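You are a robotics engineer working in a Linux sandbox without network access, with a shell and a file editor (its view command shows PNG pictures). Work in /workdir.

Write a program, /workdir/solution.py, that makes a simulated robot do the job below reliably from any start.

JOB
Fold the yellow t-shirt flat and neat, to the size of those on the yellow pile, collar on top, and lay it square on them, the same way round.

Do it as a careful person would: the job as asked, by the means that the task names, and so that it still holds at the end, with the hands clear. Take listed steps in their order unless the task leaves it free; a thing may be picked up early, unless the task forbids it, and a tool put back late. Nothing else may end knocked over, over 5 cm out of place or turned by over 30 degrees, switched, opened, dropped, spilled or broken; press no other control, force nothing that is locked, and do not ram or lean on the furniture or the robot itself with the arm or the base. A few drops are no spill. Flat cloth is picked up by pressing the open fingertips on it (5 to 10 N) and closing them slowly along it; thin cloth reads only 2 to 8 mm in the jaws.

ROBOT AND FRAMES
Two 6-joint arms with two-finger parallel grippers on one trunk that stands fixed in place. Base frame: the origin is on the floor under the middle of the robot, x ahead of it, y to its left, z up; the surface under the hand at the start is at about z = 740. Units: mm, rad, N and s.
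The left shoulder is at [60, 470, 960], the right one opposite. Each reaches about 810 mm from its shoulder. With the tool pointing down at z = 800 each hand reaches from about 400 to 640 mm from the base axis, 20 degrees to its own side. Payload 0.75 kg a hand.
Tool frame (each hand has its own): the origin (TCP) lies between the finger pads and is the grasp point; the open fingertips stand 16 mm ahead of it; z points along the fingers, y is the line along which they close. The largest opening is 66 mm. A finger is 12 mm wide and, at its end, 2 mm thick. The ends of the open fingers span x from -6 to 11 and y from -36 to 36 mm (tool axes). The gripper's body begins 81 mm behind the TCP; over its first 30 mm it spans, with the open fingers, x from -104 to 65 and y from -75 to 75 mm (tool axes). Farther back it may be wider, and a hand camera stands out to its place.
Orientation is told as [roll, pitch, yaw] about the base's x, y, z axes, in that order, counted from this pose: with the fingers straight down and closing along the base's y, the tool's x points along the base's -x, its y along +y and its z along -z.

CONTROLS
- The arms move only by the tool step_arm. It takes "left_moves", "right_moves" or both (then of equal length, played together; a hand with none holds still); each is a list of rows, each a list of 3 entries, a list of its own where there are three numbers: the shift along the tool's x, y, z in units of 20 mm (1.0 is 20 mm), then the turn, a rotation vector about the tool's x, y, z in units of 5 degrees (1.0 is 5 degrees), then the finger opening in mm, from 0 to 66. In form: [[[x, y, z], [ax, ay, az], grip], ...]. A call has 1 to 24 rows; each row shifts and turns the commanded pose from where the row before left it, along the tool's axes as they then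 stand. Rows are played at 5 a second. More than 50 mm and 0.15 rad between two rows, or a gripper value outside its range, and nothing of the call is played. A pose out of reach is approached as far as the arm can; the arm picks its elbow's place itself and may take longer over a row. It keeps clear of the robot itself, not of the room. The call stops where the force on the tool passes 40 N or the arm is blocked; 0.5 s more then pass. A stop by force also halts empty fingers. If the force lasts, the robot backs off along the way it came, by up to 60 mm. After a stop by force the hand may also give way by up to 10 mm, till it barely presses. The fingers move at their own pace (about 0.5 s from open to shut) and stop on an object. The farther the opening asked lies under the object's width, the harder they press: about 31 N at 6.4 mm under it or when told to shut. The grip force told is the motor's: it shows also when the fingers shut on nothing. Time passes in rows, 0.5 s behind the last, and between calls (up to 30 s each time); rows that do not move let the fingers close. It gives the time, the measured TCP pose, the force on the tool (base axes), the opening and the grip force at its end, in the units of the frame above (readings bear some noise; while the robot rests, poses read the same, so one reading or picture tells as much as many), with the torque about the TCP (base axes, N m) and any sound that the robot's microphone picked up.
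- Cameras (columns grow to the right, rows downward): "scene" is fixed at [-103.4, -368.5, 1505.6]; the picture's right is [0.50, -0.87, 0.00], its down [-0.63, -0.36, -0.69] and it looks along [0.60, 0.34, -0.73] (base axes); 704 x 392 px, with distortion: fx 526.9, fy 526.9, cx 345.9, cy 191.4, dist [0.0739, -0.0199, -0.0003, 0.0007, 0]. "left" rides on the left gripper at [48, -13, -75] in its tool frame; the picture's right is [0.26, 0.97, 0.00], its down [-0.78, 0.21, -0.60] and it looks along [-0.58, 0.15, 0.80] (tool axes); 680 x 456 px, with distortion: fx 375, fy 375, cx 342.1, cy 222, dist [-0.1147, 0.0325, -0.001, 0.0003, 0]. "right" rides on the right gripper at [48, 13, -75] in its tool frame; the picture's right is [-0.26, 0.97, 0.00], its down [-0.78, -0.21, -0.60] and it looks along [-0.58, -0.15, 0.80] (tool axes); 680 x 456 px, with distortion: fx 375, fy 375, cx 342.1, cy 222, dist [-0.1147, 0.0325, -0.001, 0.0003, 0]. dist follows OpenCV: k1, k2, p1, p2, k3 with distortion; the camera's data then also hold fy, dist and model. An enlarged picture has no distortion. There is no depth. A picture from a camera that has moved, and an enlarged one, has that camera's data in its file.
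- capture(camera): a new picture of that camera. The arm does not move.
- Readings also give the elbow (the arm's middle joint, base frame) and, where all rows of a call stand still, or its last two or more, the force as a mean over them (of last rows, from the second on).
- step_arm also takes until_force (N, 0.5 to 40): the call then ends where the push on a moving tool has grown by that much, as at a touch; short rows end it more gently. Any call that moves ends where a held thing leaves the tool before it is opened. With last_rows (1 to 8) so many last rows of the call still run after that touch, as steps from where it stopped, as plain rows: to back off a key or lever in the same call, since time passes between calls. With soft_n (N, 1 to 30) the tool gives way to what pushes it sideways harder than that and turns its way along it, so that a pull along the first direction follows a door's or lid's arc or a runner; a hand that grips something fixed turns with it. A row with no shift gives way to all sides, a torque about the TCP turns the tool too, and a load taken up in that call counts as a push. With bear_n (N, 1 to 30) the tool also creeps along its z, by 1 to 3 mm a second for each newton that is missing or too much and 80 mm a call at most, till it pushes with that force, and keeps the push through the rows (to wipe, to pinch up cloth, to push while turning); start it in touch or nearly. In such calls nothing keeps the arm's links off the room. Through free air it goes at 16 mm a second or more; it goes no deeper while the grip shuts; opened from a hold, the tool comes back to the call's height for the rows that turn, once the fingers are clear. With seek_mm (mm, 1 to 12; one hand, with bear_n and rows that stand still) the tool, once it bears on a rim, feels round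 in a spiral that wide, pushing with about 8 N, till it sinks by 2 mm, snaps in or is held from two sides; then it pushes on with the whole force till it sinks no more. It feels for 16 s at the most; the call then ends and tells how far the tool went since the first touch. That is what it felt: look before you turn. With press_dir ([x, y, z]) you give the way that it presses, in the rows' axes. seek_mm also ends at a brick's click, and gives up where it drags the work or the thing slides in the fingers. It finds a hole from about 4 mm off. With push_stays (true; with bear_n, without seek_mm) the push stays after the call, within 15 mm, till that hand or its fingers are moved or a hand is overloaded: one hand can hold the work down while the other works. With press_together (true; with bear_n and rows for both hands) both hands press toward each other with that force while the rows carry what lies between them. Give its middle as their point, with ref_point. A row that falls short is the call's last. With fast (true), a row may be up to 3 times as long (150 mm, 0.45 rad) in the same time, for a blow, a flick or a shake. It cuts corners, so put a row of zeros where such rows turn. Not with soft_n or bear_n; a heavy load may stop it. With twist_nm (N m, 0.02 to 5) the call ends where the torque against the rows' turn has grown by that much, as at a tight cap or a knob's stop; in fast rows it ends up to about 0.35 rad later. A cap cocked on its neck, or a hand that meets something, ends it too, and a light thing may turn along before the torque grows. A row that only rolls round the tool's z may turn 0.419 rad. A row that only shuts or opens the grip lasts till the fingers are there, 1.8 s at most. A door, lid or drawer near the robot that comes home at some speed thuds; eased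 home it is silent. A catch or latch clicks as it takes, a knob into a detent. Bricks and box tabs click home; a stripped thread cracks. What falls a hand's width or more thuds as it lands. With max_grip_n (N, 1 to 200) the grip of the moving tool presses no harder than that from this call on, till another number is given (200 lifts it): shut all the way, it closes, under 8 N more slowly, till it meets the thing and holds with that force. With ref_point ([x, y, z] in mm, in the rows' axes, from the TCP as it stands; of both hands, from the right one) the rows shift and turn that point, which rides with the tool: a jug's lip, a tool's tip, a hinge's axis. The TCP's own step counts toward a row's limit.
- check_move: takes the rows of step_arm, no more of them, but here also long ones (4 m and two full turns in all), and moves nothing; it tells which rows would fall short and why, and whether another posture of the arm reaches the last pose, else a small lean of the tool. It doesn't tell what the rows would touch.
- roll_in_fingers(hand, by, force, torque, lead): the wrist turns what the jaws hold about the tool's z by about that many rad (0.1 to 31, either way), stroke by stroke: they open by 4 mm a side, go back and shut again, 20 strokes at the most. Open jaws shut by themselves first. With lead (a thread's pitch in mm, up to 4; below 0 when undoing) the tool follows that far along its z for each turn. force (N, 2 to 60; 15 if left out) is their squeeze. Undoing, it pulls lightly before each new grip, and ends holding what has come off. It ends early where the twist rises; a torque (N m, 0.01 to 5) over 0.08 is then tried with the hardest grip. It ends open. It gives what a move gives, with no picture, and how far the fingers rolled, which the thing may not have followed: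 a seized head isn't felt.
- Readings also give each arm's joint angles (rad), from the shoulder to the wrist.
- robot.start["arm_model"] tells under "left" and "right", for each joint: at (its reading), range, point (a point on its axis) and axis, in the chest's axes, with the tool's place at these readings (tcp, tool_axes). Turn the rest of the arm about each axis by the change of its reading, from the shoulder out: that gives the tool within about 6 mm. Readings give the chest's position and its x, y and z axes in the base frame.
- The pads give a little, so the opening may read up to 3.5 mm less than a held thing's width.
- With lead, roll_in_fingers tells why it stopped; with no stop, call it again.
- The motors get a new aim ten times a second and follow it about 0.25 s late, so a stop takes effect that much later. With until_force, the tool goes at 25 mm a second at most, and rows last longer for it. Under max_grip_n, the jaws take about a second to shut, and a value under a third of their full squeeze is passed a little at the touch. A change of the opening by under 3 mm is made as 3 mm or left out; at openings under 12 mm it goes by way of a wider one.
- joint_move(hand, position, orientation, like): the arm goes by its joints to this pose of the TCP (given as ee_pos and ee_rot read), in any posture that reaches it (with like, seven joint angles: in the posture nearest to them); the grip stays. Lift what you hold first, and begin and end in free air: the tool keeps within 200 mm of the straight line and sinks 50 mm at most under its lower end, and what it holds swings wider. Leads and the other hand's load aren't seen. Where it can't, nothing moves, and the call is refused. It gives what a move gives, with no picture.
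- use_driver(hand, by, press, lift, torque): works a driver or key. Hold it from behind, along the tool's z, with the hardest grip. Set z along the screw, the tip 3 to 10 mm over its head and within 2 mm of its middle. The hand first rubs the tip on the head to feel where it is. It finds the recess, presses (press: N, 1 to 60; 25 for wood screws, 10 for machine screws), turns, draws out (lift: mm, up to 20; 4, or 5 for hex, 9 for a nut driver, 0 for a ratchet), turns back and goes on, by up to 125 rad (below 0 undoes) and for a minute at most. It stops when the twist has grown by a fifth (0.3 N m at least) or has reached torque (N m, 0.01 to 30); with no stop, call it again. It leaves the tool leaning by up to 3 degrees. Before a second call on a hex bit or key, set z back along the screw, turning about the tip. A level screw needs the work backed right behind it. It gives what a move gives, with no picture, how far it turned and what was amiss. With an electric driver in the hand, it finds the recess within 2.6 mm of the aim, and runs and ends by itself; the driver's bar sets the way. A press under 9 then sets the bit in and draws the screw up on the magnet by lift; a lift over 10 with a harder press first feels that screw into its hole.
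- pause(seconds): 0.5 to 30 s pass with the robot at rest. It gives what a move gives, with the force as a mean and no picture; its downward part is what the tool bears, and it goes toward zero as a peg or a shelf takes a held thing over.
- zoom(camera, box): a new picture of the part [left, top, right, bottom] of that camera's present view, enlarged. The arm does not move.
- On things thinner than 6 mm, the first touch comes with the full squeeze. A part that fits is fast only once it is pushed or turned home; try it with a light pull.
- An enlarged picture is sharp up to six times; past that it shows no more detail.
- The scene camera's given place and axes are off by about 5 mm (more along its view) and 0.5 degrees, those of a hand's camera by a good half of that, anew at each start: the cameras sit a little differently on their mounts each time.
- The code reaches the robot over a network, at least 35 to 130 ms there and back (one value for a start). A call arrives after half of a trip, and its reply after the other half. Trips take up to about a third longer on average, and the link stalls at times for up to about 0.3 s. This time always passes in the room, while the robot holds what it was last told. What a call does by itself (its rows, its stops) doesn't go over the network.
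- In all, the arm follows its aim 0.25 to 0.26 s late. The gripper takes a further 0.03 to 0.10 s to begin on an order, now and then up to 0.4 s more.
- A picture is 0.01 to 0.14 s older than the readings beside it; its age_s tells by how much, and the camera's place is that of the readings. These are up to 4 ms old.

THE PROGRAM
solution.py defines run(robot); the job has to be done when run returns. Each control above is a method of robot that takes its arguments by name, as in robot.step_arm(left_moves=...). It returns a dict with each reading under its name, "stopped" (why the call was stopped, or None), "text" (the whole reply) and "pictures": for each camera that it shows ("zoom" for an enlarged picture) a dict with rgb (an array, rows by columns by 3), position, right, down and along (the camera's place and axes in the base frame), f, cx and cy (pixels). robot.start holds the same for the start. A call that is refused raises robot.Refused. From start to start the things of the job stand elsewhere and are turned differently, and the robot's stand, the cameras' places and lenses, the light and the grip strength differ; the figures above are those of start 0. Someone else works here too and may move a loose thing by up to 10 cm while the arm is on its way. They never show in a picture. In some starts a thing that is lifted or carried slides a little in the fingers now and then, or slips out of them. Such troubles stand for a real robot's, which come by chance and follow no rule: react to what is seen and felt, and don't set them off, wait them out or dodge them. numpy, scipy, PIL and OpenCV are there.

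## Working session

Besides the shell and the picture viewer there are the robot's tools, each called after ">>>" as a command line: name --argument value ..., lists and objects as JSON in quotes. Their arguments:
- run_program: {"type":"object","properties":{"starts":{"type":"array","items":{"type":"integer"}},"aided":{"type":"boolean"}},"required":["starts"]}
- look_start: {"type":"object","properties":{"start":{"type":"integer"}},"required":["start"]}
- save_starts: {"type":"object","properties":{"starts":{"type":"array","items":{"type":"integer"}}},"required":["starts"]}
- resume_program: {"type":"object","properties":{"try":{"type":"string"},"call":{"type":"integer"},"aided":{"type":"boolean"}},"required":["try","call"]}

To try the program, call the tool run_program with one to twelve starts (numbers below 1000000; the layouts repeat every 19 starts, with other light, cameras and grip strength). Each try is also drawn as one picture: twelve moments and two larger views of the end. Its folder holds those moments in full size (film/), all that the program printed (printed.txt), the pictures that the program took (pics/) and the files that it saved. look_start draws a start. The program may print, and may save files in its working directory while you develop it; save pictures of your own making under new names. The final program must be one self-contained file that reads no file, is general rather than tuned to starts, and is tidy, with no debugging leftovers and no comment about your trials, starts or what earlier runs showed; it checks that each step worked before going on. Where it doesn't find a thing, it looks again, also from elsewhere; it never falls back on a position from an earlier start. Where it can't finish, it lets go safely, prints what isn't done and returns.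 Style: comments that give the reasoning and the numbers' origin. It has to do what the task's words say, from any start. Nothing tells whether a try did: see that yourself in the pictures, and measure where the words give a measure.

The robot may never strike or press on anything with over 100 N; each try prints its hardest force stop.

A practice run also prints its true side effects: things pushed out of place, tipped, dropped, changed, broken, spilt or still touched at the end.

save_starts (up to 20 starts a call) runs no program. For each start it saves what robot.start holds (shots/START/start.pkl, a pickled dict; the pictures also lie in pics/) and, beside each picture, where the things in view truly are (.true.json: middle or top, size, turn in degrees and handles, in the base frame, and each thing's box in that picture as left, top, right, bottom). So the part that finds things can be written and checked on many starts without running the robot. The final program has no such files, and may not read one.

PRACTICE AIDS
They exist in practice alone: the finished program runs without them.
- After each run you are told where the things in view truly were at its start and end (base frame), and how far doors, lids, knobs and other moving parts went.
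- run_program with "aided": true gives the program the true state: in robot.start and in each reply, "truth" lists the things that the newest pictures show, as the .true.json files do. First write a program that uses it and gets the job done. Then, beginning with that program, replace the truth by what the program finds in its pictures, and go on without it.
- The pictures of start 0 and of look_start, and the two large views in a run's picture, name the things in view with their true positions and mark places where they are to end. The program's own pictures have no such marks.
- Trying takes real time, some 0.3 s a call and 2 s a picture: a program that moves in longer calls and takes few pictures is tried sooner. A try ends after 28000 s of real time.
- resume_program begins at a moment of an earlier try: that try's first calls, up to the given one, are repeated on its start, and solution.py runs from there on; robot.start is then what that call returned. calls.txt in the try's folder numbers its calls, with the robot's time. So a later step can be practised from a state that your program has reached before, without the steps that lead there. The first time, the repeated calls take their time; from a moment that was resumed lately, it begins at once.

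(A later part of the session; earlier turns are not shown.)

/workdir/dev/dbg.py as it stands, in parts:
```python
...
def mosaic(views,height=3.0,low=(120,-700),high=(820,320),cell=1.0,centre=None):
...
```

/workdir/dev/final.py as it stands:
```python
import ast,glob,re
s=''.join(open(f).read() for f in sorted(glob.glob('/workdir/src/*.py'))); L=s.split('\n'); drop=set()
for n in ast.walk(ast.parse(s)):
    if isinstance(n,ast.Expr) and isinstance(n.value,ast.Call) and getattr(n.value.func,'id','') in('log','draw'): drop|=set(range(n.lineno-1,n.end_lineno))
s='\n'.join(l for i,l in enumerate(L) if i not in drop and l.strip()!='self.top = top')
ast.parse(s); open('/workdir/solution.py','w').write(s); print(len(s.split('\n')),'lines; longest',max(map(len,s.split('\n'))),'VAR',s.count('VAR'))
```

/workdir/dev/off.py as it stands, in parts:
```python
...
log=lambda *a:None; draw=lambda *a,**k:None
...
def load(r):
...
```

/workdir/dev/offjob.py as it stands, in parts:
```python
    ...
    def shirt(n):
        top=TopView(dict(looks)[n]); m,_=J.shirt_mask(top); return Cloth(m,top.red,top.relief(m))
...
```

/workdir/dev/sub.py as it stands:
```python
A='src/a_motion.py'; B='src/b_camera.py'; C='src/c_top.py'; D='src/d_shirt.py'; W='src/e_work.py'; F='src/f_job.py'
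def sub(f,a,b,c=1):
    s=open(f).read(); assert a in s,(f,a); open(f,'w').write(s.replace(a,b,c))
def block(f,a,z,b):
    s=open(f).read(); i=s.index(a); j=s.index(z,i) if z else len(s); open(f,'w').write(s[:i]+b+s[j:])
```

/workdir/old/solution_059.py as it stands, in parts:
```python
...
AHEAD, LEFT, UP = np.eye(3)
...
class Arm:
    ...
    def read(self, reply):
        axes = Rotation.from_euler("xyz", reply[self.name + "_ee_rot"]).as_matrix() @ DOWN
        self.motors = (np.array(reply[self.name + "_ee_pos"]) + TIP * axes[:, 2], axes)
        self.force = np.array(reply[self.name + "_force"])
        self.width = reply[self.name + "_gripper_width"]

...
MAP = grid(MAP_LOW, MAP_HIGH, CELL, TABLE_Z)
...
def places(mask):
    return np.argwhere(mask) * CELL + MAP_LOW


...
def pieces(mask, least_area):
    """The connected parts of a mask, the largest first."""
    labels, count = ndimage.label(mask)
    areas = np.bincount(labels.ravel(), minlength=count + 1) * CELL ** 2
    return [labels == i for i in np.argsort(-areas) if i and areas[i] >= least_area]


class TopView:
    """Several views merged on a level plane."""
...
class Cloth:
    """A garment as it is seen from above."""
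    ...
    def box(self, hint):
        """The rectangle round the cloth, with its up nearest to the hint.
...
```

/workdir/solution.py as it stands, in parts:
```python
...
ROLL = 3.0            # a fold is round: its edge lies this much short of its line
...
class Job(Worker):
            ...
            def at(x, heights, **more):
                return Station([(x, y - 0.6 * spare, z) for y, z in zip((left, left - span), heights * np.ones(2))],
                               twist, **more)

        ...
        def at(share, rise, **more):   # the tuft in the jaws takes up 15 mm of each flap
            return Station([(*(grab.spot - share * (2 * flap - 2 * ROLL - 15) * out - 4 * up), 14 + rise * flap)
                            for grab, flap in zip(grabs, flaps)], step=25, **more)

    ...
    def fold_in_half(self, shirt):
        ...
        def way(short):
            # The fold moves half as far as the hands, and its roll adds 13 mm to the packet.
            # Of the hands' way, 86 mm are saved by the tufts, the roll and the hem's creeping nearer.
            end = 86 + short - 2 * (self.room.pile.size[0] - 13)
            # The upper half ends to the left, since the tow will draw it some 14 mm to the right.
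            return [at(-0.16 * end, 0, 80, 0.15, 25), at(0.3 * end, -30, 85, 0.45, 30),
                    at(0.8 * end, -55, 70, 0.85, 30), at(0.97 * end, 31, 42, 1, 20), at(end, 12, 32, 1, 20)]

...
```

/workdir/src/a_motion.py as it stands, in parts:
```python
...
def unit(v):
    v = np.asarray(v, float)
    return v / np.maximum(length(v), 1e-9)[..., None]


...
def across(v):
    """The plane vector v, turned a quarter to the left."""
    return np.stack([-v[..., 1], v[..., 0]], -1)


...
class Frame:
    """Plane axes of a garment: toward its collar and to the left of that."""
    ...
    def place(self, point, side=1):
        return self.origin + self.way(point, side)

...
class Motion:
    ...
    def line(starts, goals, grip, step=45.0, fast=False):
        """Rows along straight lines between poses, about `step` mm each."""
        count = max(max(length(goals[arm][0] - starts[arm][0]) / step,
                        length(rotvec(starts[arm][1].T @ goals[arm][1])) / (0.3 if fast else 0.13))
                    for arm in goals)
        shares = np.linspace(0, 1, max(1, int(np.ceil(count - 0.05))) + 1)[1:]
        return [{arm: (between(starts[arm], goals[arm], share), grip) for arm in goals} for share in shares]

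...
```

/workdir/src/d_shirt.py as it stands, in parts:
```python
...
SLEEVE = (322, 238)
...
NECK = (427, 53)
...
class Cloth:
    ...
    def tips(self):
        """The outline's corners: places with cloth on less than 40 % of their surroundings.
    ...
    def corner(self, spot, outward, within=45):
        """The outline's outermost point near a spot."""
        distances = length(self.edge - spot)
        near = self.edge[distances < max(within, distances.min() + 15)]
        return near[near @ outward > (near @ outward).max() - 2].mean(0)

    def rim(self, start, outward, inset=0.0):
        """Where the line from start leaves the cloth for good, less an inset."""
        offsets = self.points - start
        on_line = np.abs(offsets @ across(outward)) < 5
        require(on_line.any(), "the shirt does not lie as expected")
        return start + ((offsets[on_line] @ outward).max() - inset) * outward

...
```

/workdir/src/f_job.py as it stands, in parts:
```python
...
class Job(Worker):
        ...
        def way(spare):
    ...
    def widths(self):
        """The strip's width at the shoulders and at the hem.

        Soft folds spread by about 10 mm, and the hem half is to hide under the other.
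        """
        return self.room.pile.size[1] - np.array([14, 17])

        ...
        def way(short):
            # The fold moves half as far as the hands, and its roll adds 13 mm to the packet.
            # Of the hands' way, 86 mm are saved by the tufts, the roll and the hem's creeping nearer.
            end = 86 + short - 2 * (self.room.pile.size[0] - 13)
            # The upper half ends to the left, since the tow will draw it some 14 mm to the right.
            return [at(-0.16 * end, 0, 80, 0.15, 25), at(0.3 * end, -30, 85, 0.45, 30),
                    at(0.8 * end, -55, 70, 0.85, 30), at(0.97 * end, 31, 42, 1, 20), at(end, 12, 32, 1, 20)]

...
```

View /workdir/pics/a.jpg

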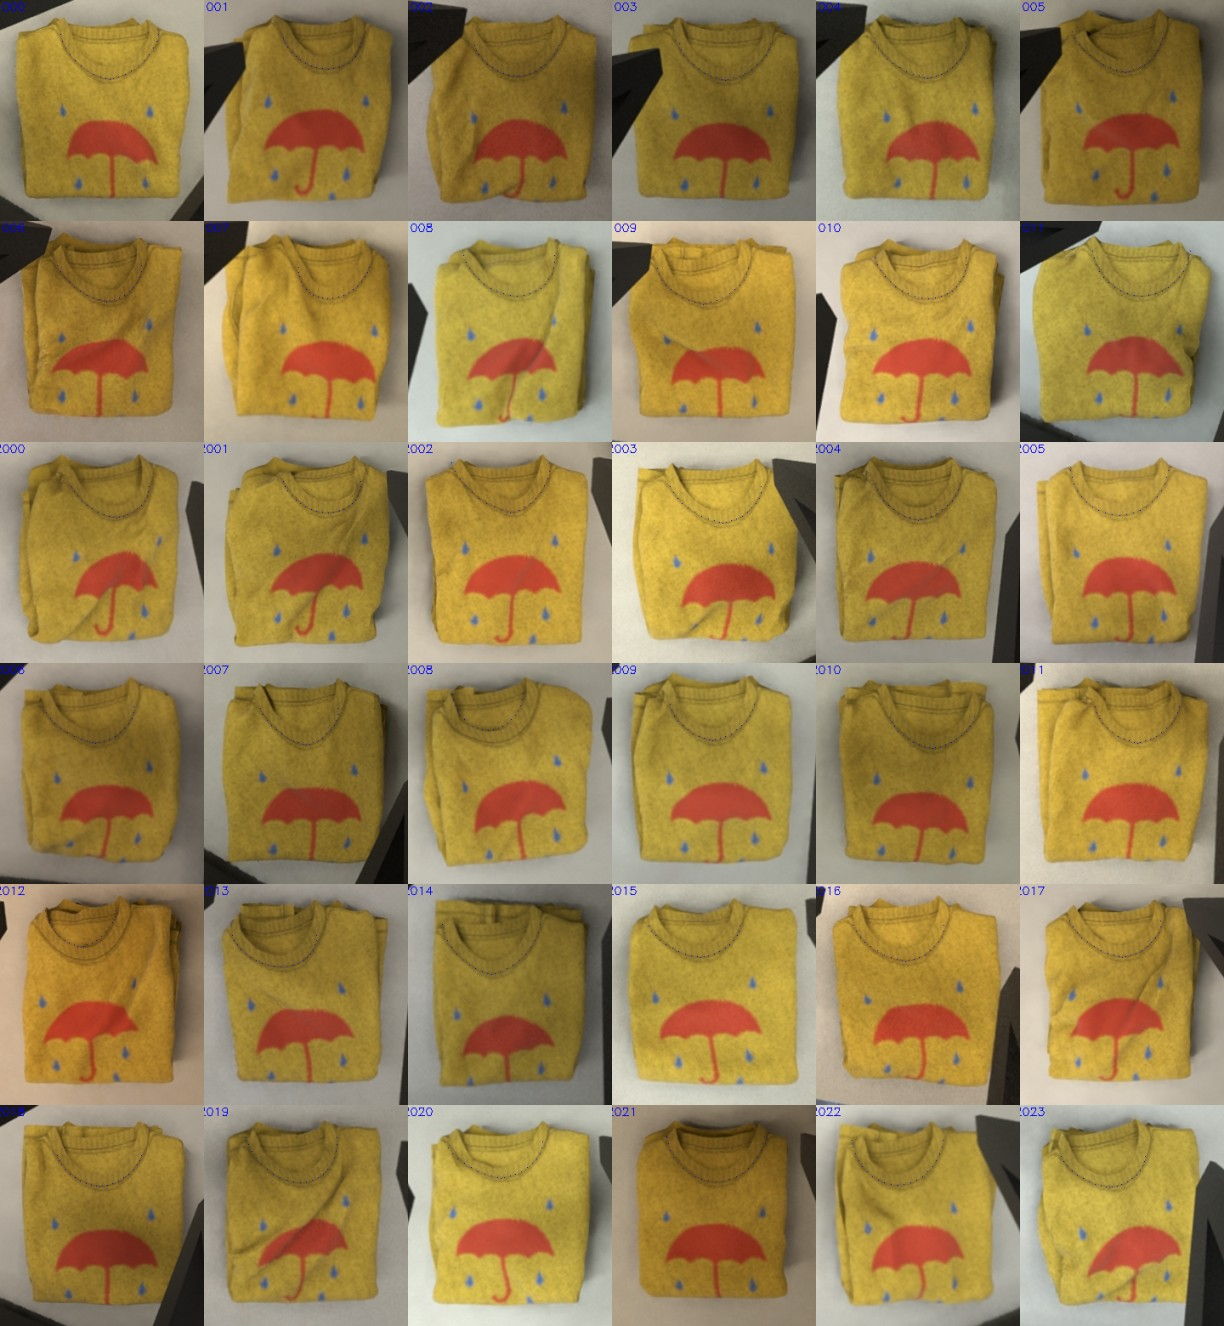

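```bash
cd /workdir && grep -n "shoulder, hem = \|widths = \|def widths" -A1 old/solution_050.py old/solution_055.py old/solution_059.py; diff <(sed -n '/def hang_and_lay/,/def neat_strip/p' old/solution_050.py) <(sed -n '/def hang_and_lay/,/def neat_strip/p' old/solution_059.py); sed -n '/def hang_by_side/,/out = shape.way/p' src/f_job.py
cat > dev/col4.py <<'EOF'
import sys; a=sys.argv; sys.argv=a[:1]; __name__='x'; exec(open('/workdir/dev/off.py').read())
r=a[1]; k=r.split('start')[-1]
V,looks=load(r); S=pickle.load(open('/tmp/st_%s.pkl'%k,'rb')); n0=S[1]['n']; out={}
for n,vs in [l for l in looks if l[0]<n0][::-1]:
    top=TopView(vs); m=[m for m in pieces(top.cloth&(MAP[...,1]<190),25000) if places(m)[:,1].mean()>-300]
    C=Cloth(m[0],top.red,np.zeros(m[0].shape))
    im=mosaic(vs,3,low=(200,-400),high=(760,220))
    if C.area<90000 and 'side' not in out and C.box(AHEAD[:2]).size.min()<220: out['strip']=(m[0],top.red,im); continue
    if 'side' not in out: out['side']=(m[0],top.red,im); continue
    if C.print_share>0.5: out['flat']=(m[0],top.red,im); break
pickle.dump(out,open('/tmp/sd_%s.pkl'%k,'wb'))
EOF
time (ls -d runs/050_* runs/055_* runs/059_* | OMP_NUM_THREADS=1 xargs -P 2 -n 1 python3 dev/col4.py 2>&1 | tail)
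```

```text
old/solution_050.py:1374:    def widths(self):
old/solution_050.py-1375-        """The strip's width at the shoulders and at the hem.
--
old/solution_050.py:1391:        shoulder, hem = self.widths / 2 + ROLL
old/solution_050.py-1392-        neck = shirt.corner(shape.place(NECK, -1), shape.up, 25)
--
old/solution_055.py:1407:    def widths(self):
old/solution_055.py-1408-        """The strip's width at the shoulders and at the hem.
--
old/solution_055.py:1425:        shoulder, hem = self.widths / 2 + ROLL + (8, 0)   # the pinch leaves a small pleat in the shoulder
old/solution_055.py-1426-        neck = shirt.corner(shape.place(NECK, -1), shape.up, 25)
--
old/solution_055.py:1453:        widths = self.widths - 6 + (np.clip(0.35 * (neck - shape.place(NECK, -1)) @ out, -6, 6), 0)
old/solution_055.py-1454-        flaps = [(grab.spot - crease.mean(0)) @ out - width for grab, width in zip(grabs, widths)]
--
old/solution_059.py:1420:    def widths(self):
old/solution_059.py-1421-        """The strip's width at the shoulders and at the hem.
--
old/solution_059.py:1438:        shoulder, hem = self.widths / 2 + ROLL + (11, 0)   # the pinch leaves a small pleat in the shoulder
old/solution_059.py-1439-        neck = shirt.corner(shape.place(NECK, -1), shape.up, 25)
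--
old/solution_059.py:1466:        widths = self.widths - 6 + (np.clip(0.35 * (neck - shape.place(NECK, -1)) @ out, -6, 6), 0)
old/solution_059.py-1467-        flaps = [(grab.spot - crease.mean(0)) @ out - width for grab, width in zip(grabs, widths)]
1c1
<     def hang_and_lay(self, grabs, span, height, away, near, left, glide=0):
---
>     def hang_and_lay(self, grabs, span, height, away, near, left, far=FAR, glide=0):
7c7
<             first, last = (near + 0.6 * spare, FAR - spare)[::sense]
---
>             first, last = (near + 0.6 * spare, far - spare)[::sense]
35,38c35,39
<         for line in ([(0, 50), HEM, (100, 155)], [(412, 0), NECK, (398, 100)]):
<             # Small tucks fall out as it hangs, so the check eases with each try to shake them out.
<             require(shirt.agreement(shape.place(dotted(line), -1), 18 + 4 * self.side_moves) > 0.65,
<                     "the far hem corner or shoulder is out of place")
---
>         # Small tucks fall out as it hangs, so the checks ease with each try to shake them out.
>         require(shirt.near_edge.query(shape.place(HEM, -1))[0] < 26 + self.side_moves,
>                 "the far hem corner is tucked under")
>         require(shirt.agreement(shape.place(dotted([(412, 0), NECK, (398, 100)]), -1), 20 + 2 * self.side_moves) > 0.65,
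>                 "the far shoulder is out of place")
40c41
<         shoulder, hem = self.widths / 2 + ROLL
---
>         shoulder, hem = self.widths / 2 + ROLL + (11, 0)   # the pinch leaves a small pleat in the shoulder
66c67,70
<         flaps = [(grab.spot - crease.mean(0)) @ out - width + 6 for grab, width in zip(grabs, self.widths)]
---
>         # This fold rolls back by 6 mm. If the first has left the collar off the middle, follow it a little.
>         neck = shirt.corner(shape.place(NECK, -1), up)
>         widths = self.widths - 6 + (np.clip(0.35 * (neck - shape.place(NECK, -1)) @ out, -6, 6), 0)
>         flaps = [(grab.spot - crease.mean(0)) @ out - width for grab, width in zip(grabs, widths)]
    def hang_by_side(self, shirt, sleeve, hem, side, depth):
        """Laid back the way it came up, the shirt keeps its face; laid the other way, it turns over."""
        grabs = [tip_grab(shirt, sleeve, depth), tip_grab(shirt, hem)]
        face_up = shirt.print_share > 0.15
        # A corner that has landed tucked under keeps that curl as it hangs; it unrolls when laid on its other face.
        end_face_up = not (face_up and self.side_moves)
        away = (side < 0) == (face_up == end_face_up)
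        far = FAR - 50 if away and not end_face_up else FAR   # so that the sleeve can be pinched again
        # The way from the sleeve's tip round the armpit to the hem's pinch is 360 mm; quite taut, the cloth pleats.
        self.hang_and_lay(grabs, 349 - depth, np.array([395, 375]), away, near=max(250, self.room.near + 15),
                          left=self.room.left - 54 - depth, far=far, glide=0 if self.side_moves else 35)
        self.blind_moves, self.side_moves = 0, self.side_moves + 1

    def hang_and_lay(self, grabs, span, height, away, near, left, far=FAR, glide=0):
        """Hang the shirt between the hands and draw it down onto the table, away from the robot or toward it."""
        twist = wrap(np.pi / 2 - heading(grabs[0].spot - grabs[1].spot))
        sense = 1 if away else -1

        def way(spare):
            first, last = (near + 0.6 * spare, far - spare)[::sense]

            def at(x, heights, **more):
                return Station([(x, y - 0.6 * spare, z) for y, z in zip((left, left - span), heights * np.ones(2))],
                               twist, **more)

            return [Station([(*grab.spot, 100) for grab in grabs]), at(last - 50 * sense, height),
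                    at(first, height, step=80), *[at(first + glide * sense, height - glide)] * (glide > 0),
                    at(first + (120 + 0.3 * glide) * sense, 110, step=70), at(last - 65 * sense, 40),
                    at(last, 10, lean=(-0.6 * sense, 0), care=0.8, step=30)]

        self.move_cloth((grabs, way(spare)) for spare in (0, 25, 50))

    # Folding

    @property
    def widths(self):
        """The strip's width at the shoulders and at the hem.

        Soft folds spread by about 10 mm, and the hem half is to hide under the other.
        """
        return self.room.pile.size[1] - np.array([14, 17])

    def fold_first_side(self, shirt):
        """Lift the far fold line and lay the shirt back face down, with that side folded on top."""
        shape = shirt.flat_shape
        require(shirt.print_share > 0.6 and shirt.area > 0.8 * FLAT_AREA and shape.up[1] > 0.7,
                "the shirt does not lie open, face up and with its collar to the left")
        # Small tucks fall out as it hangs, so the checks ease with each try to shake them out.
        require(shirt.near_edge.query(shape.place(HEM, -1))[0] < 26 + self.side_moves,
                "the far hem corner is tucked under")
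        require(shirt.agreement(shape.place(dotted([(412, 0), NECK, (398, 100)]), -1), 20 + 2 * self.side_moves) > 0.65,
                "the far shoulder is out of place")
        out = shape.way((0, -1))
real	1m18.206s
user	2m14.191s
sys	0m15.335s
```

```bash
cd /workdir && cat > dev/col5.py <<'EOF'
import sys; a=sys.argv; sys.argv=a[:1]; __name__='x'; exec(open('/workdir/dev/off.py').read())
T=[]; X=[]
for f in sorted(glob.glob('/tmp/sd_*.pkl')):
    k=f[8:-4]; D=pickle.load(open(f,'rb')); S=pickle.load(open('/tmp/st_%s.pkl'%k,'rb')); s=S[1]
    e=s['edge']; L=s['size'][0]/2; tips=[]
    for g in (1,-1):
        q=e[(e[:,1]*g>25)&(e[:,1]*g<72)]; tips.append(q[q[:,0]<q[:,0].min()+2,1].mean())
    q=e[abs(e[:,0]+L-50)<8]; mid=(q[:,1].max()+q[:,1].min())/2; c=np.mean(tips)-mid; w=np.ptp(q[:,1])
    W=[np.ptp(e[abs(e[:,0]+L-d)<6,1]) for d in (50,130,210,290,390)]
    m,red,im=D['side']; shirt=Cloth(m,red,np.zeros(m.shape))
    rows = np.linspace(*np.percentile(shirt.points[:, 1], [8, 88]), 15)
    crease = np.array([shirt.rim(np.array([400, y]), -AHEAD[:2]) for y in rows])
    up = unit([np.polyfit(crease[:, 1], crease[:, 0], 1)[0], 1]); out=-across(up); widths=S[0]['size'][1]-np.array([14,17])
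    shape = Frame(shirt.rim(crease.mean(0) + widths.mean() / 2 * out, -up), up)
    neck = shirt.corner(shape.place(NECK, -1), up); neck2=shirt.corner(shape.place(NECK, 1), up,30)
    d=(neck - shape.place(NECK, -1)) @ out; d2=(neck2 - shape.place(NECK, 1)) @ out
    sleeve = shirt.corner(shape.place(SLEEVE, -1), shape.way((0.2, -1)), 60); ds=(sleeve-shape.place(SLEEVE,-1))@out
    side=[(shirt.rim(shape.place((u,0)),out)-shape.place((u,154),-1))@out for u in (30,120,210)]
    print(k,'pw %.0f c%+3.0f'%(S[0]['size'][1],c),'W',np.round(W),'far neck %+3.0f near %+3.0f sleeve %+3.0f'%(d,d2,ds),'side',np.round(side),'crease end %+.0f'%((crease[-1]-crease.mean(0))@out),'print %+.0f'%S[2]['red'][1], 'end',S[-1]['size'].round())
    X.append((c,w,d,d2,ds,*side,S[2]['red'][1]))
    uv=np.stack(np.meshgrid(np.arange(450,200,-1.5),np.arange(120,-180,-1.5),indexing='ij'),-1); xy=shape.place(uv)
    t=cv2.remap(im[...,::-1].copy(),np.float32((xy-(200,-400))[...,::-1]),None,1)
    cv2.line(t,(80,0),(80,40),(255,0,0),1); cv2.putText(t,k+' %+.0f'%c,(110,12),0,0.45,(255,0,0),1); T.append(t)
X=np.array(X); print(np.corrcoef(X.T).round(2))
for i in range(3): print(X[12*i:12*i+12].mean(0).round(1), X[12*i:12*i+12].std(0).round(1))
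cv2.imwrite('/workdir/pics/a.jpg',np.vstack([np.hstack(T[i:i+6]) for i in range(0,len(T),6)]),[1,90])
EOF
python3 dev/col5.py
```

```text
1000 pw 190 c-11 W [172. 170. 168. 166. 152.] far neck -18 near -11 sleeve  -4 side [-4. -2. -5.] crease end +0 print -6 end [216. 205.]
1001 pw 189 c +7 W [166. 162. 166. 164. 170.] far neck -11 near  +4 sleeve  +1 side [1. 1. 2.] crease end -6 print -7 end [218. 202.]
1002 pw 191 c +5 W [174. 174. 169. 170. 144.] far neck  -7 near  +0 sleeve  -5 side [-20. -32. -14.] crease end -5 print -5 end [221. 209.]
1003 pw 189 c-15 W [170. 164. 164. 164. 160.] far neck -33 near  -5 sleeve -11 side [-3. -5. -9.] crease end -3 print -6 end [215. 200.]
1004 pw 188 c +0 W [166. 168. 168. 170. 164.] far neck -14 near  +0 sleeve  -9 side [-4. -7. -7.] crease end -3 print -13 end [217. 194.]
1005 pw 190 c +3 W [170. 168. 166. 164. 158.] far neck -10 near  -7 sleeve  -4 side [ 4.  0. -8.] crease end +0 print -11 end [230. 203.]
1006 pw 190 c+16 W [160. 158. 156. 158. 158.] far neck -13 near -10 sleeve  +5 side [-1.  2.  2.] crease end -5 print +2 end [213. 194.]
1007 pw 188 c -4 W [166. 164. 160. 160. 149.] far neck -13 near  -5 sleeve -10 side [-10. -12. -20.] crease end +1 print -22 end [216. 207.]
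1008 pw 189 c +5 W [166. 164. 166. 166. 162.] far neck  -9 near  +1 sleeve  +1 side [17. 10. -5.] crease end -1 print -2 end [227. 188.]
1009 pw 191 c +9 W [174. 170. 166. 166. 164.] far neck  -5 near  +1 sleeve  +8 side [ 3.  2. -0.] crease end -3 print -2 end [212. 202.]
1010 pw 189 c +1 W [166. 162. 158. 156. 154.] far neck  -9 near  -7 sleeve  +2 side [-2. -4. -4.] crease end -2 print -4 end [221. 190.]
1011 pw 190 c-12 W [170. 168. 168. 166. 156.] far neck -20 near -14 sleeve  -9 side [-3. -6. -9.] crease end -0 print -5 end [219. 210.]
2000 pw 188 c +5 W [168. 164. 158. 160. 156.] far neck -18 near  +0 sleeve  -2 side [ -1.  -5. -12.] crease end -0 print -8 end [221. 193.]
2001 pw 190 c +1 W [166. 162. 166. 168. 162.] far neck -13 near -14 sleeve  -4 side [-1. -3. -3.] crease end -3 print -11 end [225. 201.]
2002 pw 189 c +1 W [160. 162. 166. 162. 162.] far neck -11 near  -5 sleeve  +3 side [19. 14.  6.] crease end -0 print -1 end [226. 196.]
2003 pw 189 c +2 W [161. 165. 161. 156. 162.] far neck  -9 near  -6 sleeve  -4 side [ 7.  4. -1.] crease end -1 print -14 end [218. 201.]
2004 pw 189 c+11 W [164. 162. 162. 164. 164.] far neck  -0 near  +2 sleeve +11 side [29. 24. 17.] crease end -2 print +6 end [216. 196.]
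2005 pw 189 c +9 W [168. 164. 168. 164. 158.] far neck  -5 near  +3 sleeve  +3 side [-1. -2. -1.] crease end +0 print -10 end [219. 205.]
2006 pw 189 c+16 W [158. 162. 162. 166. 162.] far neck  -4 near  -5 sleeve  +3 side [3. 1. 0.] crease end -3 print -8 end [219. 198.]
2007 pw 190 c +8 W [166. 168. 170. 170. 160.] far neck  +3 near  -0 sleeve  +1 side [-1. -4. -1.] crease end -0 print -2 end [220. 195.]
2008 pw 190 c+14 W [160. 160. 156. 160. 148.] far neck  +4 near  +4 sleeve  +1 side [-11.  -9.  -9.] crease end +1 print -4 end [220. 203.]
2009 pw 189 c+12 W [162. 162. 166. 168. 164.] far neck  -8 near  +4 sleeve  +1 side [ 4.  0. -4.] crease end -1 print -9 end [218. 194.]
2010 pw 189 c -8 W [154. 154. 156. 160. 166.] far neck -27 near -20 sleeve  -4 side [23. 16.  7.] crease end -2 print -2 end [220. 188.]
2011 pw 189 c+13 W [166. 166. 170. 170. 164.] far neck +10 near +13 sleeve +10 side [-4.  0.  3.] crease end +2 print -7 end [216. 207.]
2012 pw 191 c+18 W [172. 172. 172. 168. 166.] far neck  +9 near  +5 sleeve +14 side [3. 5. 5.] crease end -3 print +7 end [222. 190.]
2013 pw 189 c+18 W [162. 162. 164. 166. 162.] far neck  +1 near  +8 sleeve +11 side [-4. -3.  0.] crease end -0 print +8 end [215. 200.]
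2014 pw 188 c+17 W [158. 160. 164. 152. 146.] far neck  -5 near  +9 sleeve +17 side [3. 7. 4.] crease end -2 print -1 end [224. 190.]
2015 pw 189 c+15 W [174. 174. 170. 170. 170.] far neck  +3 near  +1 sleeve +10 side [3. 4. 4.] crease end -2 print -2 end [220. 203.]
2016 pw 189 c+18 W [172. 172. 170. 170. 162.] far neck  +4 near  +7 sleeve  +4 side [8. 5. 1.] crease end +0 print -3 end [222. 203.]
2017 pw 190 c+12 W [160. 162. 162. 162. 162.] far neck  +2 near  +7 sleeve  +1 side [16. 13.  9.] crease end +1 print +3 end [217. 189.]
2018 pw 190 c +8 W [170. 171. 170. 164. 155.] far neck  -2 near  +3 sleeve  +1 side [-7. -3. -5.] crease end -1 print -6 end [219. 198.]
2019 pw 190 c+18 W [168. 172. 168. 166. 164.] far neck  +1 near  +4 sleeve +10 side [1. 7. 4.] crease end -3 print -0 end [217. 191.]
2020 pw 191 c+18 W [166. 168. 168. 170. 164.] far neck  +7 near  +9 sleeve  +8 side [-1.  5.  7.] crease end -1 print -4 end [220. 202.]
2021 pw 190 c -6 W [168. 164. 166. 164. 162.] far neck -25 near -18 sleeve  -1 side [ 7.  3. -2.] crease end -3 print -7 end [208. 193.]
2022 pw 196 c+20 W [154. 160. 160. 162. 160.] far neck  +4 near +11 sleeve  +3 side [-6. -1.  2.] crease end -1 print +3 end [216. 195.]
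2023 pw 188 c+17 W [168. 171. 169. 163. 159.] far neck  -0 near +11 sleeve  +9 side [5. 7. 6.] crease end -1 print -15 end [219. 198.]
[[ 1.   -0.23  0.86  0.76  0.8  -0.01  0.19  0.48  0.41]
 [-0.23  1.   -0.05 -0.04 -0.12 -0.31 -0.35 -0.33 -0.18]
 [ 0.86 -0.05  1.    0.78  0.71 -0.07  0.13  0.42  0.35]
 [ 0.76 -0.04  0.78  1.    0.61 -0.15  0.04  0.28  0.23]
 [ 0.8  -0.12  0.71  0.61  1.    0.24  0.47  0.7   0.58]
 [-0.01 -0.31 -0.07 -0.15  0.24  1.    0.91  0.68  0.3 ]
 [ 0.19 -0.35  0.13  0.04  0.47  0.91  1.    0.83  0.37]
 [ 0.48 -0.33  0.42  0.28  0.7   0.68  0.83  1.    0.57]
 [ 0.41 -0.18  0.35  0.23  0.58  0.3   0.37  0.57  1.  ]]
[  0.3 168.8 -13.4  -4.4  -2.9  -1.8  -4.4  -6.6  -6.8] [8.9 4.1 7.2 5.3 6.  8.2 9.9 6.1 5.9]
[  7.  163.3  -6.5  -2.1   1.5   5.5   3.    0.2  -5.8] [ 6.6  3.7  9.6  8.5  4.8 11.5  9.5  7.3  5.1]
[ 14.3 166.3   0.    4.8   7.4   2.3   4.2   3.   -1.4] [6.8 5.9 8.2 7.4 5.3 6.1 4.4 3.6 6.2]
```

View /workdir/pics/a.jpg

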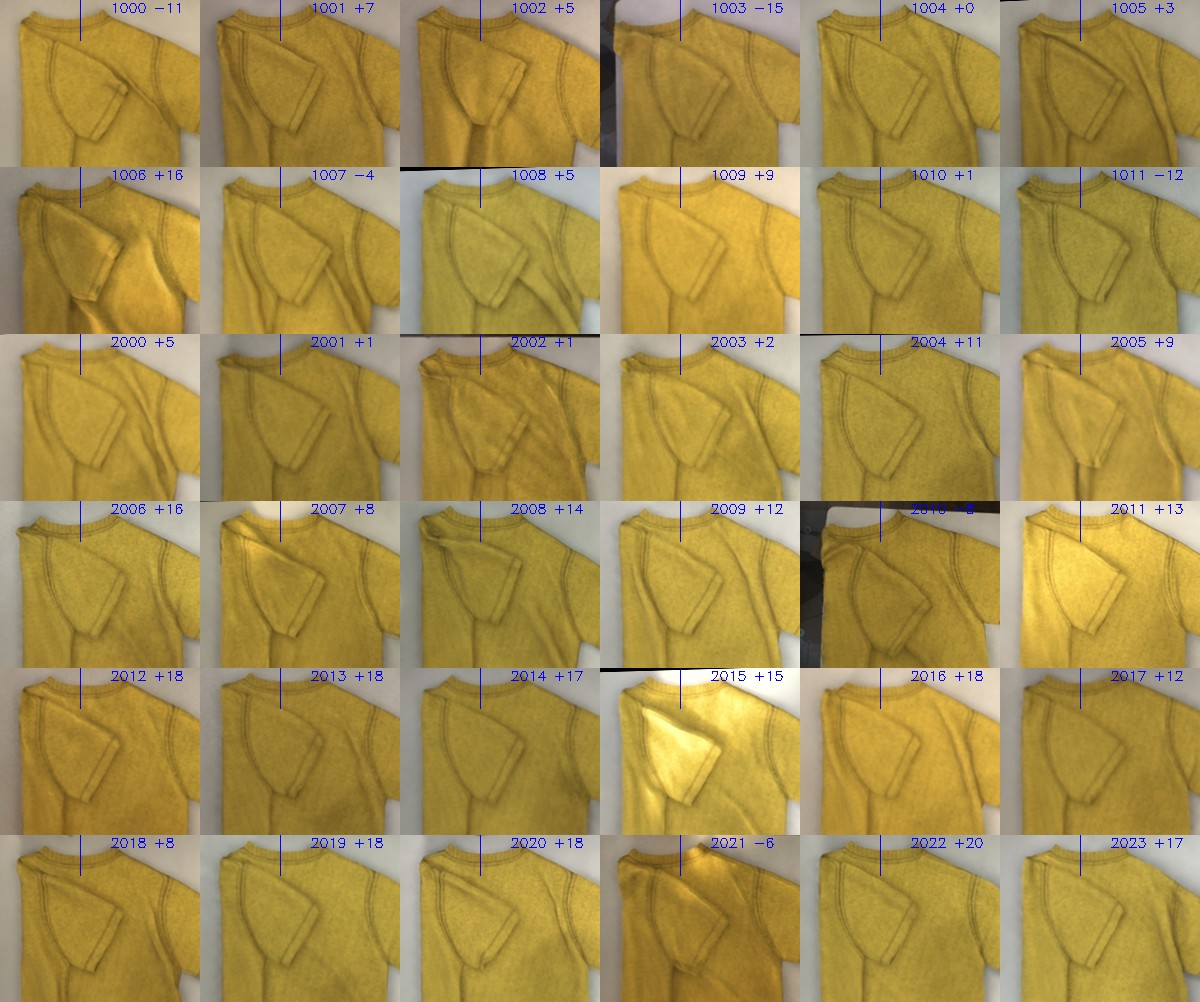

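```bash
cd /workdir && cat > dev/col6.py <<'EOF'
import pickle,glob,cv2,numpy as np,sys
T=[]
for k in sys.argv[2:]:
    S=pickle.load(open('/tmp/st_%s.pkl'%k,'rb')); s=S[-1]; g=int(sys.argv[1])
    i=int(np.argmin([abs(e[1]-g*(s['size'][1]/2+5))+0.2*abs(e[0]-60) for e in s['eyes']])); im=s['ims'][i][...,::-1]
    im=np.uint8(np.clip((im/np.percentile(im,99))**1.2*255,0,255)); im=cv2.resize(im,None,fx=1.6,fy=1.6,interpolation=cv2.INTER_CUBIC)
    x=int((130-g*s['size'][1]/2)*1.6)
    for y in range(60,420,60):
        for d in (0,15): cv2.line(im,(x+int(g*d*1.6),y),(x+int(g*d*1.6),y+8),(255,0,0),1)
    im=im[20:-20,200:].copy() if g<0 else im[20:-20,:216].copy()
    cv2.putText(im,k+' eye %.0f'%s['eyes'][i][1],(3,12),0,0.45,(255,0,0),1); T.append(im)
while len(T)%6: T.append(T[0]*0)
cv2.imwrite('/workdir/pics/a.jpg',np.vstack([np.hstack(T[i:i+6]) for i in range(0,len(T),6)]),[1,90])
EOF
python3 dev/col6.py -1 $(seq 2012 2023)
```

```text
(no output)
```

View /workdir/pics/a.jpg

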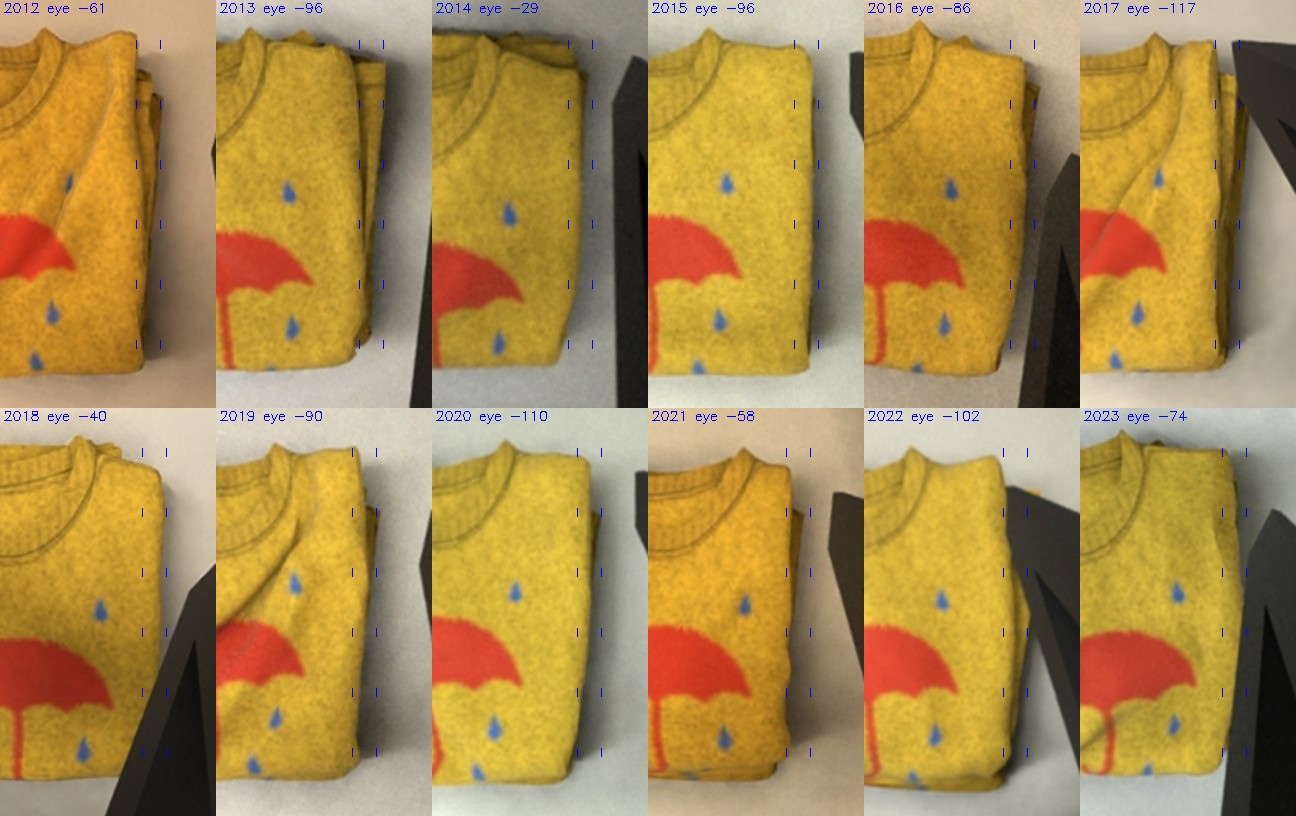

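```bash
cd /workdir && cat > dev/col7.py <<'EOF'
import sys; a=sys.argv; sys.argv=a[:1]; __name__='x'; exec(open('/workdir/dev/off.py').read())
def ledge(s,g):
    e=s['edge']; al=np.arange(-10,71,2)
    rim=np.array([(e[abs(e[:,0]-u)<5,1]*g).max() for u in al])
    i=int(np.argmin([abs(eye[1]*g-rim[0]-20) for eye in s['eyes']])); eye=s['eyes'][i]
    ins=np.arange(3,50); P=np.stack([al[:,None]+0*ins,g*(rim[:,None]-ins)],-1); P=P+(eye-P)*12/390
    im=cv2.remap(s['ims'][i],np.float32(np.dstack([130-P[...,1],140-P[...,0]])),None,1)
    light=np.log(im[...,:2].mean(2)+1)
    shade=ndimage.black_tophat(ndimage.gaussian_filter(light,(2,1)),(1,15))[:,ins<39]
    return np.median(ins[shade.argmax(1)])+3,np.median(shade.max(1)),eye[1]*g-rim[0]
for f in sorted(glob.glob('/tmp/st_*.pkl')):
    k=f[8:-4]; S=pickle.load(open(f,'rb'))
    print(k,*['[L%2.0f R%2.0f %.2f e%+3.0f]'%(s['ledge'],*ledge(s,-1)) for s in S if s['kind']=='on'])
EOF
python3 dev/col7.py
```

```text
1000 [L 0 R 6 0.27 e +2] [L 0 R 6 0.25 e +9]
1001 [L19 R 6 0.23 e-22] [L20 R 6 0.20 e-18] [L22 R 6 0.18 e-13]
1002 [L18 R 6 0.18 e-64] [L16 R 6 0.20 e-64]
1003 [L 6 R 6 0.09 e-10]
1004 [L 6 R 6 0.35 e-84] [L 6 R 6 0.32 e-80]
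1005 [L 8 R 6 0.40 e-44] [L 7 R 6 0.43 e-41]
1006 [L22 R 6 0.53 e+18] [L18 R 6 0.45 e+15]
1007 [L17 R 6 0.32 e-40] [L24 R 6 0.18 e-59] [L26 R 6 0.19 e-58]
1008 [L 0 R 6 0.42 e +7]
1009 [L 0 R 6 0.24 e-17] [L 0 R 6 0.52 e -9]
1010 [L 0 R 6 0.56 e +4] [L 0 R 6 0.49 e +4]
1011 [L 0 R16 0.33 e-32] [L 0 R 6 0.23 e-35] [L 0 R 6 0.15 e-37]
2000 [L12 R 6 0.27 e -8] [L 8 R 6 0.16 e-11]
2001 [L14 R 6 0.30 e +8] [L11 R 6 0.23 e +4]
2002 [L 0 R 8 0.47 e-44] [L 0 R 6 0.51 e-41] [L 0 R 6 0.55 e-39]
2003 [L20 R 6 0.32 e -8] [L17 R 6 0.34 e -7] [L14 R 6 0.33 e -5]
2004 [L 0 R 6 0.60 e -9] [L 0 R 6 0.64 e -8] [L 0 R 6 0.21 e-13]
2005 [L25 R 6 0.10 e-95] [L21 R 6 0.09 e-91] [L27 R25 0.08 e-91] [L16 R 6 0.11 e-82]
2006 [L12 R 6 0.17 e-107] [L 0 R 6 0.21 e-93] [L 0 R 6 0.21 e-93]
2007 [L 0 R 6 0.57 e -2]
2008 [L18 R 8 0.08 e-15] [L17 R 6 0.34 e-13] [L 8 R 8 0.35 e-11]
2009 [L11 R 6 0.09 e-54] [L 6 R 6 0.18 e-49]
2010 [L 6 R 6 0.51 e -5] [L 0 R 6 0.48 e -4]
2011 [L17 R 6 0.14 e-77] [L24 R27 0.10 e-84] [L23 R 6 0.10 e-85]
2012 [L 0 R 9 0.24 e-48] [L 0 R 9 0.26 e-32]
2013 [L 6 R 6 0.52 e -7] [L 0 R11 0.41 e +5]
2014 [L22 R 6 0.13 e-86] [L17 R 6 0.13 e-78] [L12 R 6 0.28 e-73] [L10 R 6 0.42 e-65]
2015 [L 6 R 6 0.22 e -5] [L 0 R 6 0.30 e -6] [L 0 R 6 0.42 e -5]
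2016 [L 0 R 6 0.47 e-17] [L 0 R 6 0.46 e-19] [L 0 R 6 0.58 e-14]
2017 [L 0 R 8 0.37 e+28] [L 0 R 7 0.39 e+31]
2018 [L 0 R 6 0.14 e-58] [L 9 R 6 0.13 e-58]
2019 [L 6 R 6 0.55 e -1] [L 0 R 6 0.59 e -2]
2020 [L19 R 7 0.48 e+13] [L12 R 8 0.53 e +9] [L 9 R 8 0.57 e+11] [L 8 R 6 0.66 e+11]
2021 [L12 R10 0.13 e-45] [L 6 R 9 0.32 e-40] [L 0 R10 0.28 e-37] [L 0 R10 0.23 e-32]
2022 [L21 R 6 0.65 e +5] [L13 R 6 0.57 e +9] [L 9 R 6 0.37 e+11] [L13 R 6 0.59 e +7] [L10 R 6 0.37 e+10]
2023 [L 6 R 6 0.16 e-19] [L 0 R 6 0.12 e-21] [L 0 R 6 0.13 e-22]
```

```bash
cd /workdir && cp -r src old/src_059 && python3 - <<'EOF'
exec(open('dev/sub.py').read())
sub(F,"shoulder, hem = self.widths / 2 + ROLL + (11, 0)   # the pinch leaves a small pleat in the shoulder","shoulder, hem = self.widths / 2 + ROLL + (2, 0)   # the pinch leaves a small pleat in the shoulder")
block(F,"        # This fold rolls back by 6 mm.","        flaps = [","""        # This fold rolls back by 6 mm. The collar ends in the middle if its far tip now lies
        # 10 mm short of its flat place; if it does not, the fold follows it a little.
        off_middle = (shirt.corner(shape.place(NECK, -1), up) - shape.place(NECK, -1)) @ out + 10
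        widths = self.widths - 6 + (np.clip(0.35 * off_middle, -6, 3), 0)
""")
sub(F,"at(0.97 * end, 31, 42, 1, 20), at(end, 12, 32, 1, 20)","at(0.97 * end, 27, 42, 1, 20), at(end, 10, 32, 1, 20)")
EOF
python3 dev/final.py; python3 dev/unused.py; diff old/solution_059.py solution.py
```

```text
1679 lines; longest 120 VAR 0
undefined set()
1438c1438
<         shoulder, hem = self.widths / 2 + ROLL + (11, 0)   # the pinch leaves a small pleat in the shoulder
---
>         shoulder, hem = self.widths / 2 + ROLL + (2, 0)   # the pinch leaves a small pleat in the shoulder
1464,1466c1464,1467
<         # This fold rolls back by 6 mm. If the first has left the collar off the middle, follow it a little.
<         neck = shirt.corner(shape.place(NECK, -1), up)
<         widths = self.widths - 6 + (np.clip(0.35 * (neck - shape.place(NECK, -1)) @ out, -6, 6), 0)
---
>         # This fold rolls back by 6 mm. The collar ends in the middle if its far tip now lies
>         # 10 mm short of its flat place; if it does not, the fold follows it a little.
>         off_middle = (shirt.corner(shape.place(NECK, -1), up) - shape.place(NECK, -1)) @ out + 10
>         widths = self.widths - 6 + (np.clip(0.35 * off_middle, -6, 3), 0)
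1525c1526
<                     at(0.8 * end, -55, 70, 0.85, 30), at(0.97 * end, 31, 42, 1, 20), at(end, 12, 32, 1, 20)]
---
>                     at(0.8 * end, -55, 70, 0.85, 30), at(0.97 * end, 27, 42, 1, 20), at(end, 10, 32, 1, 20)]
```

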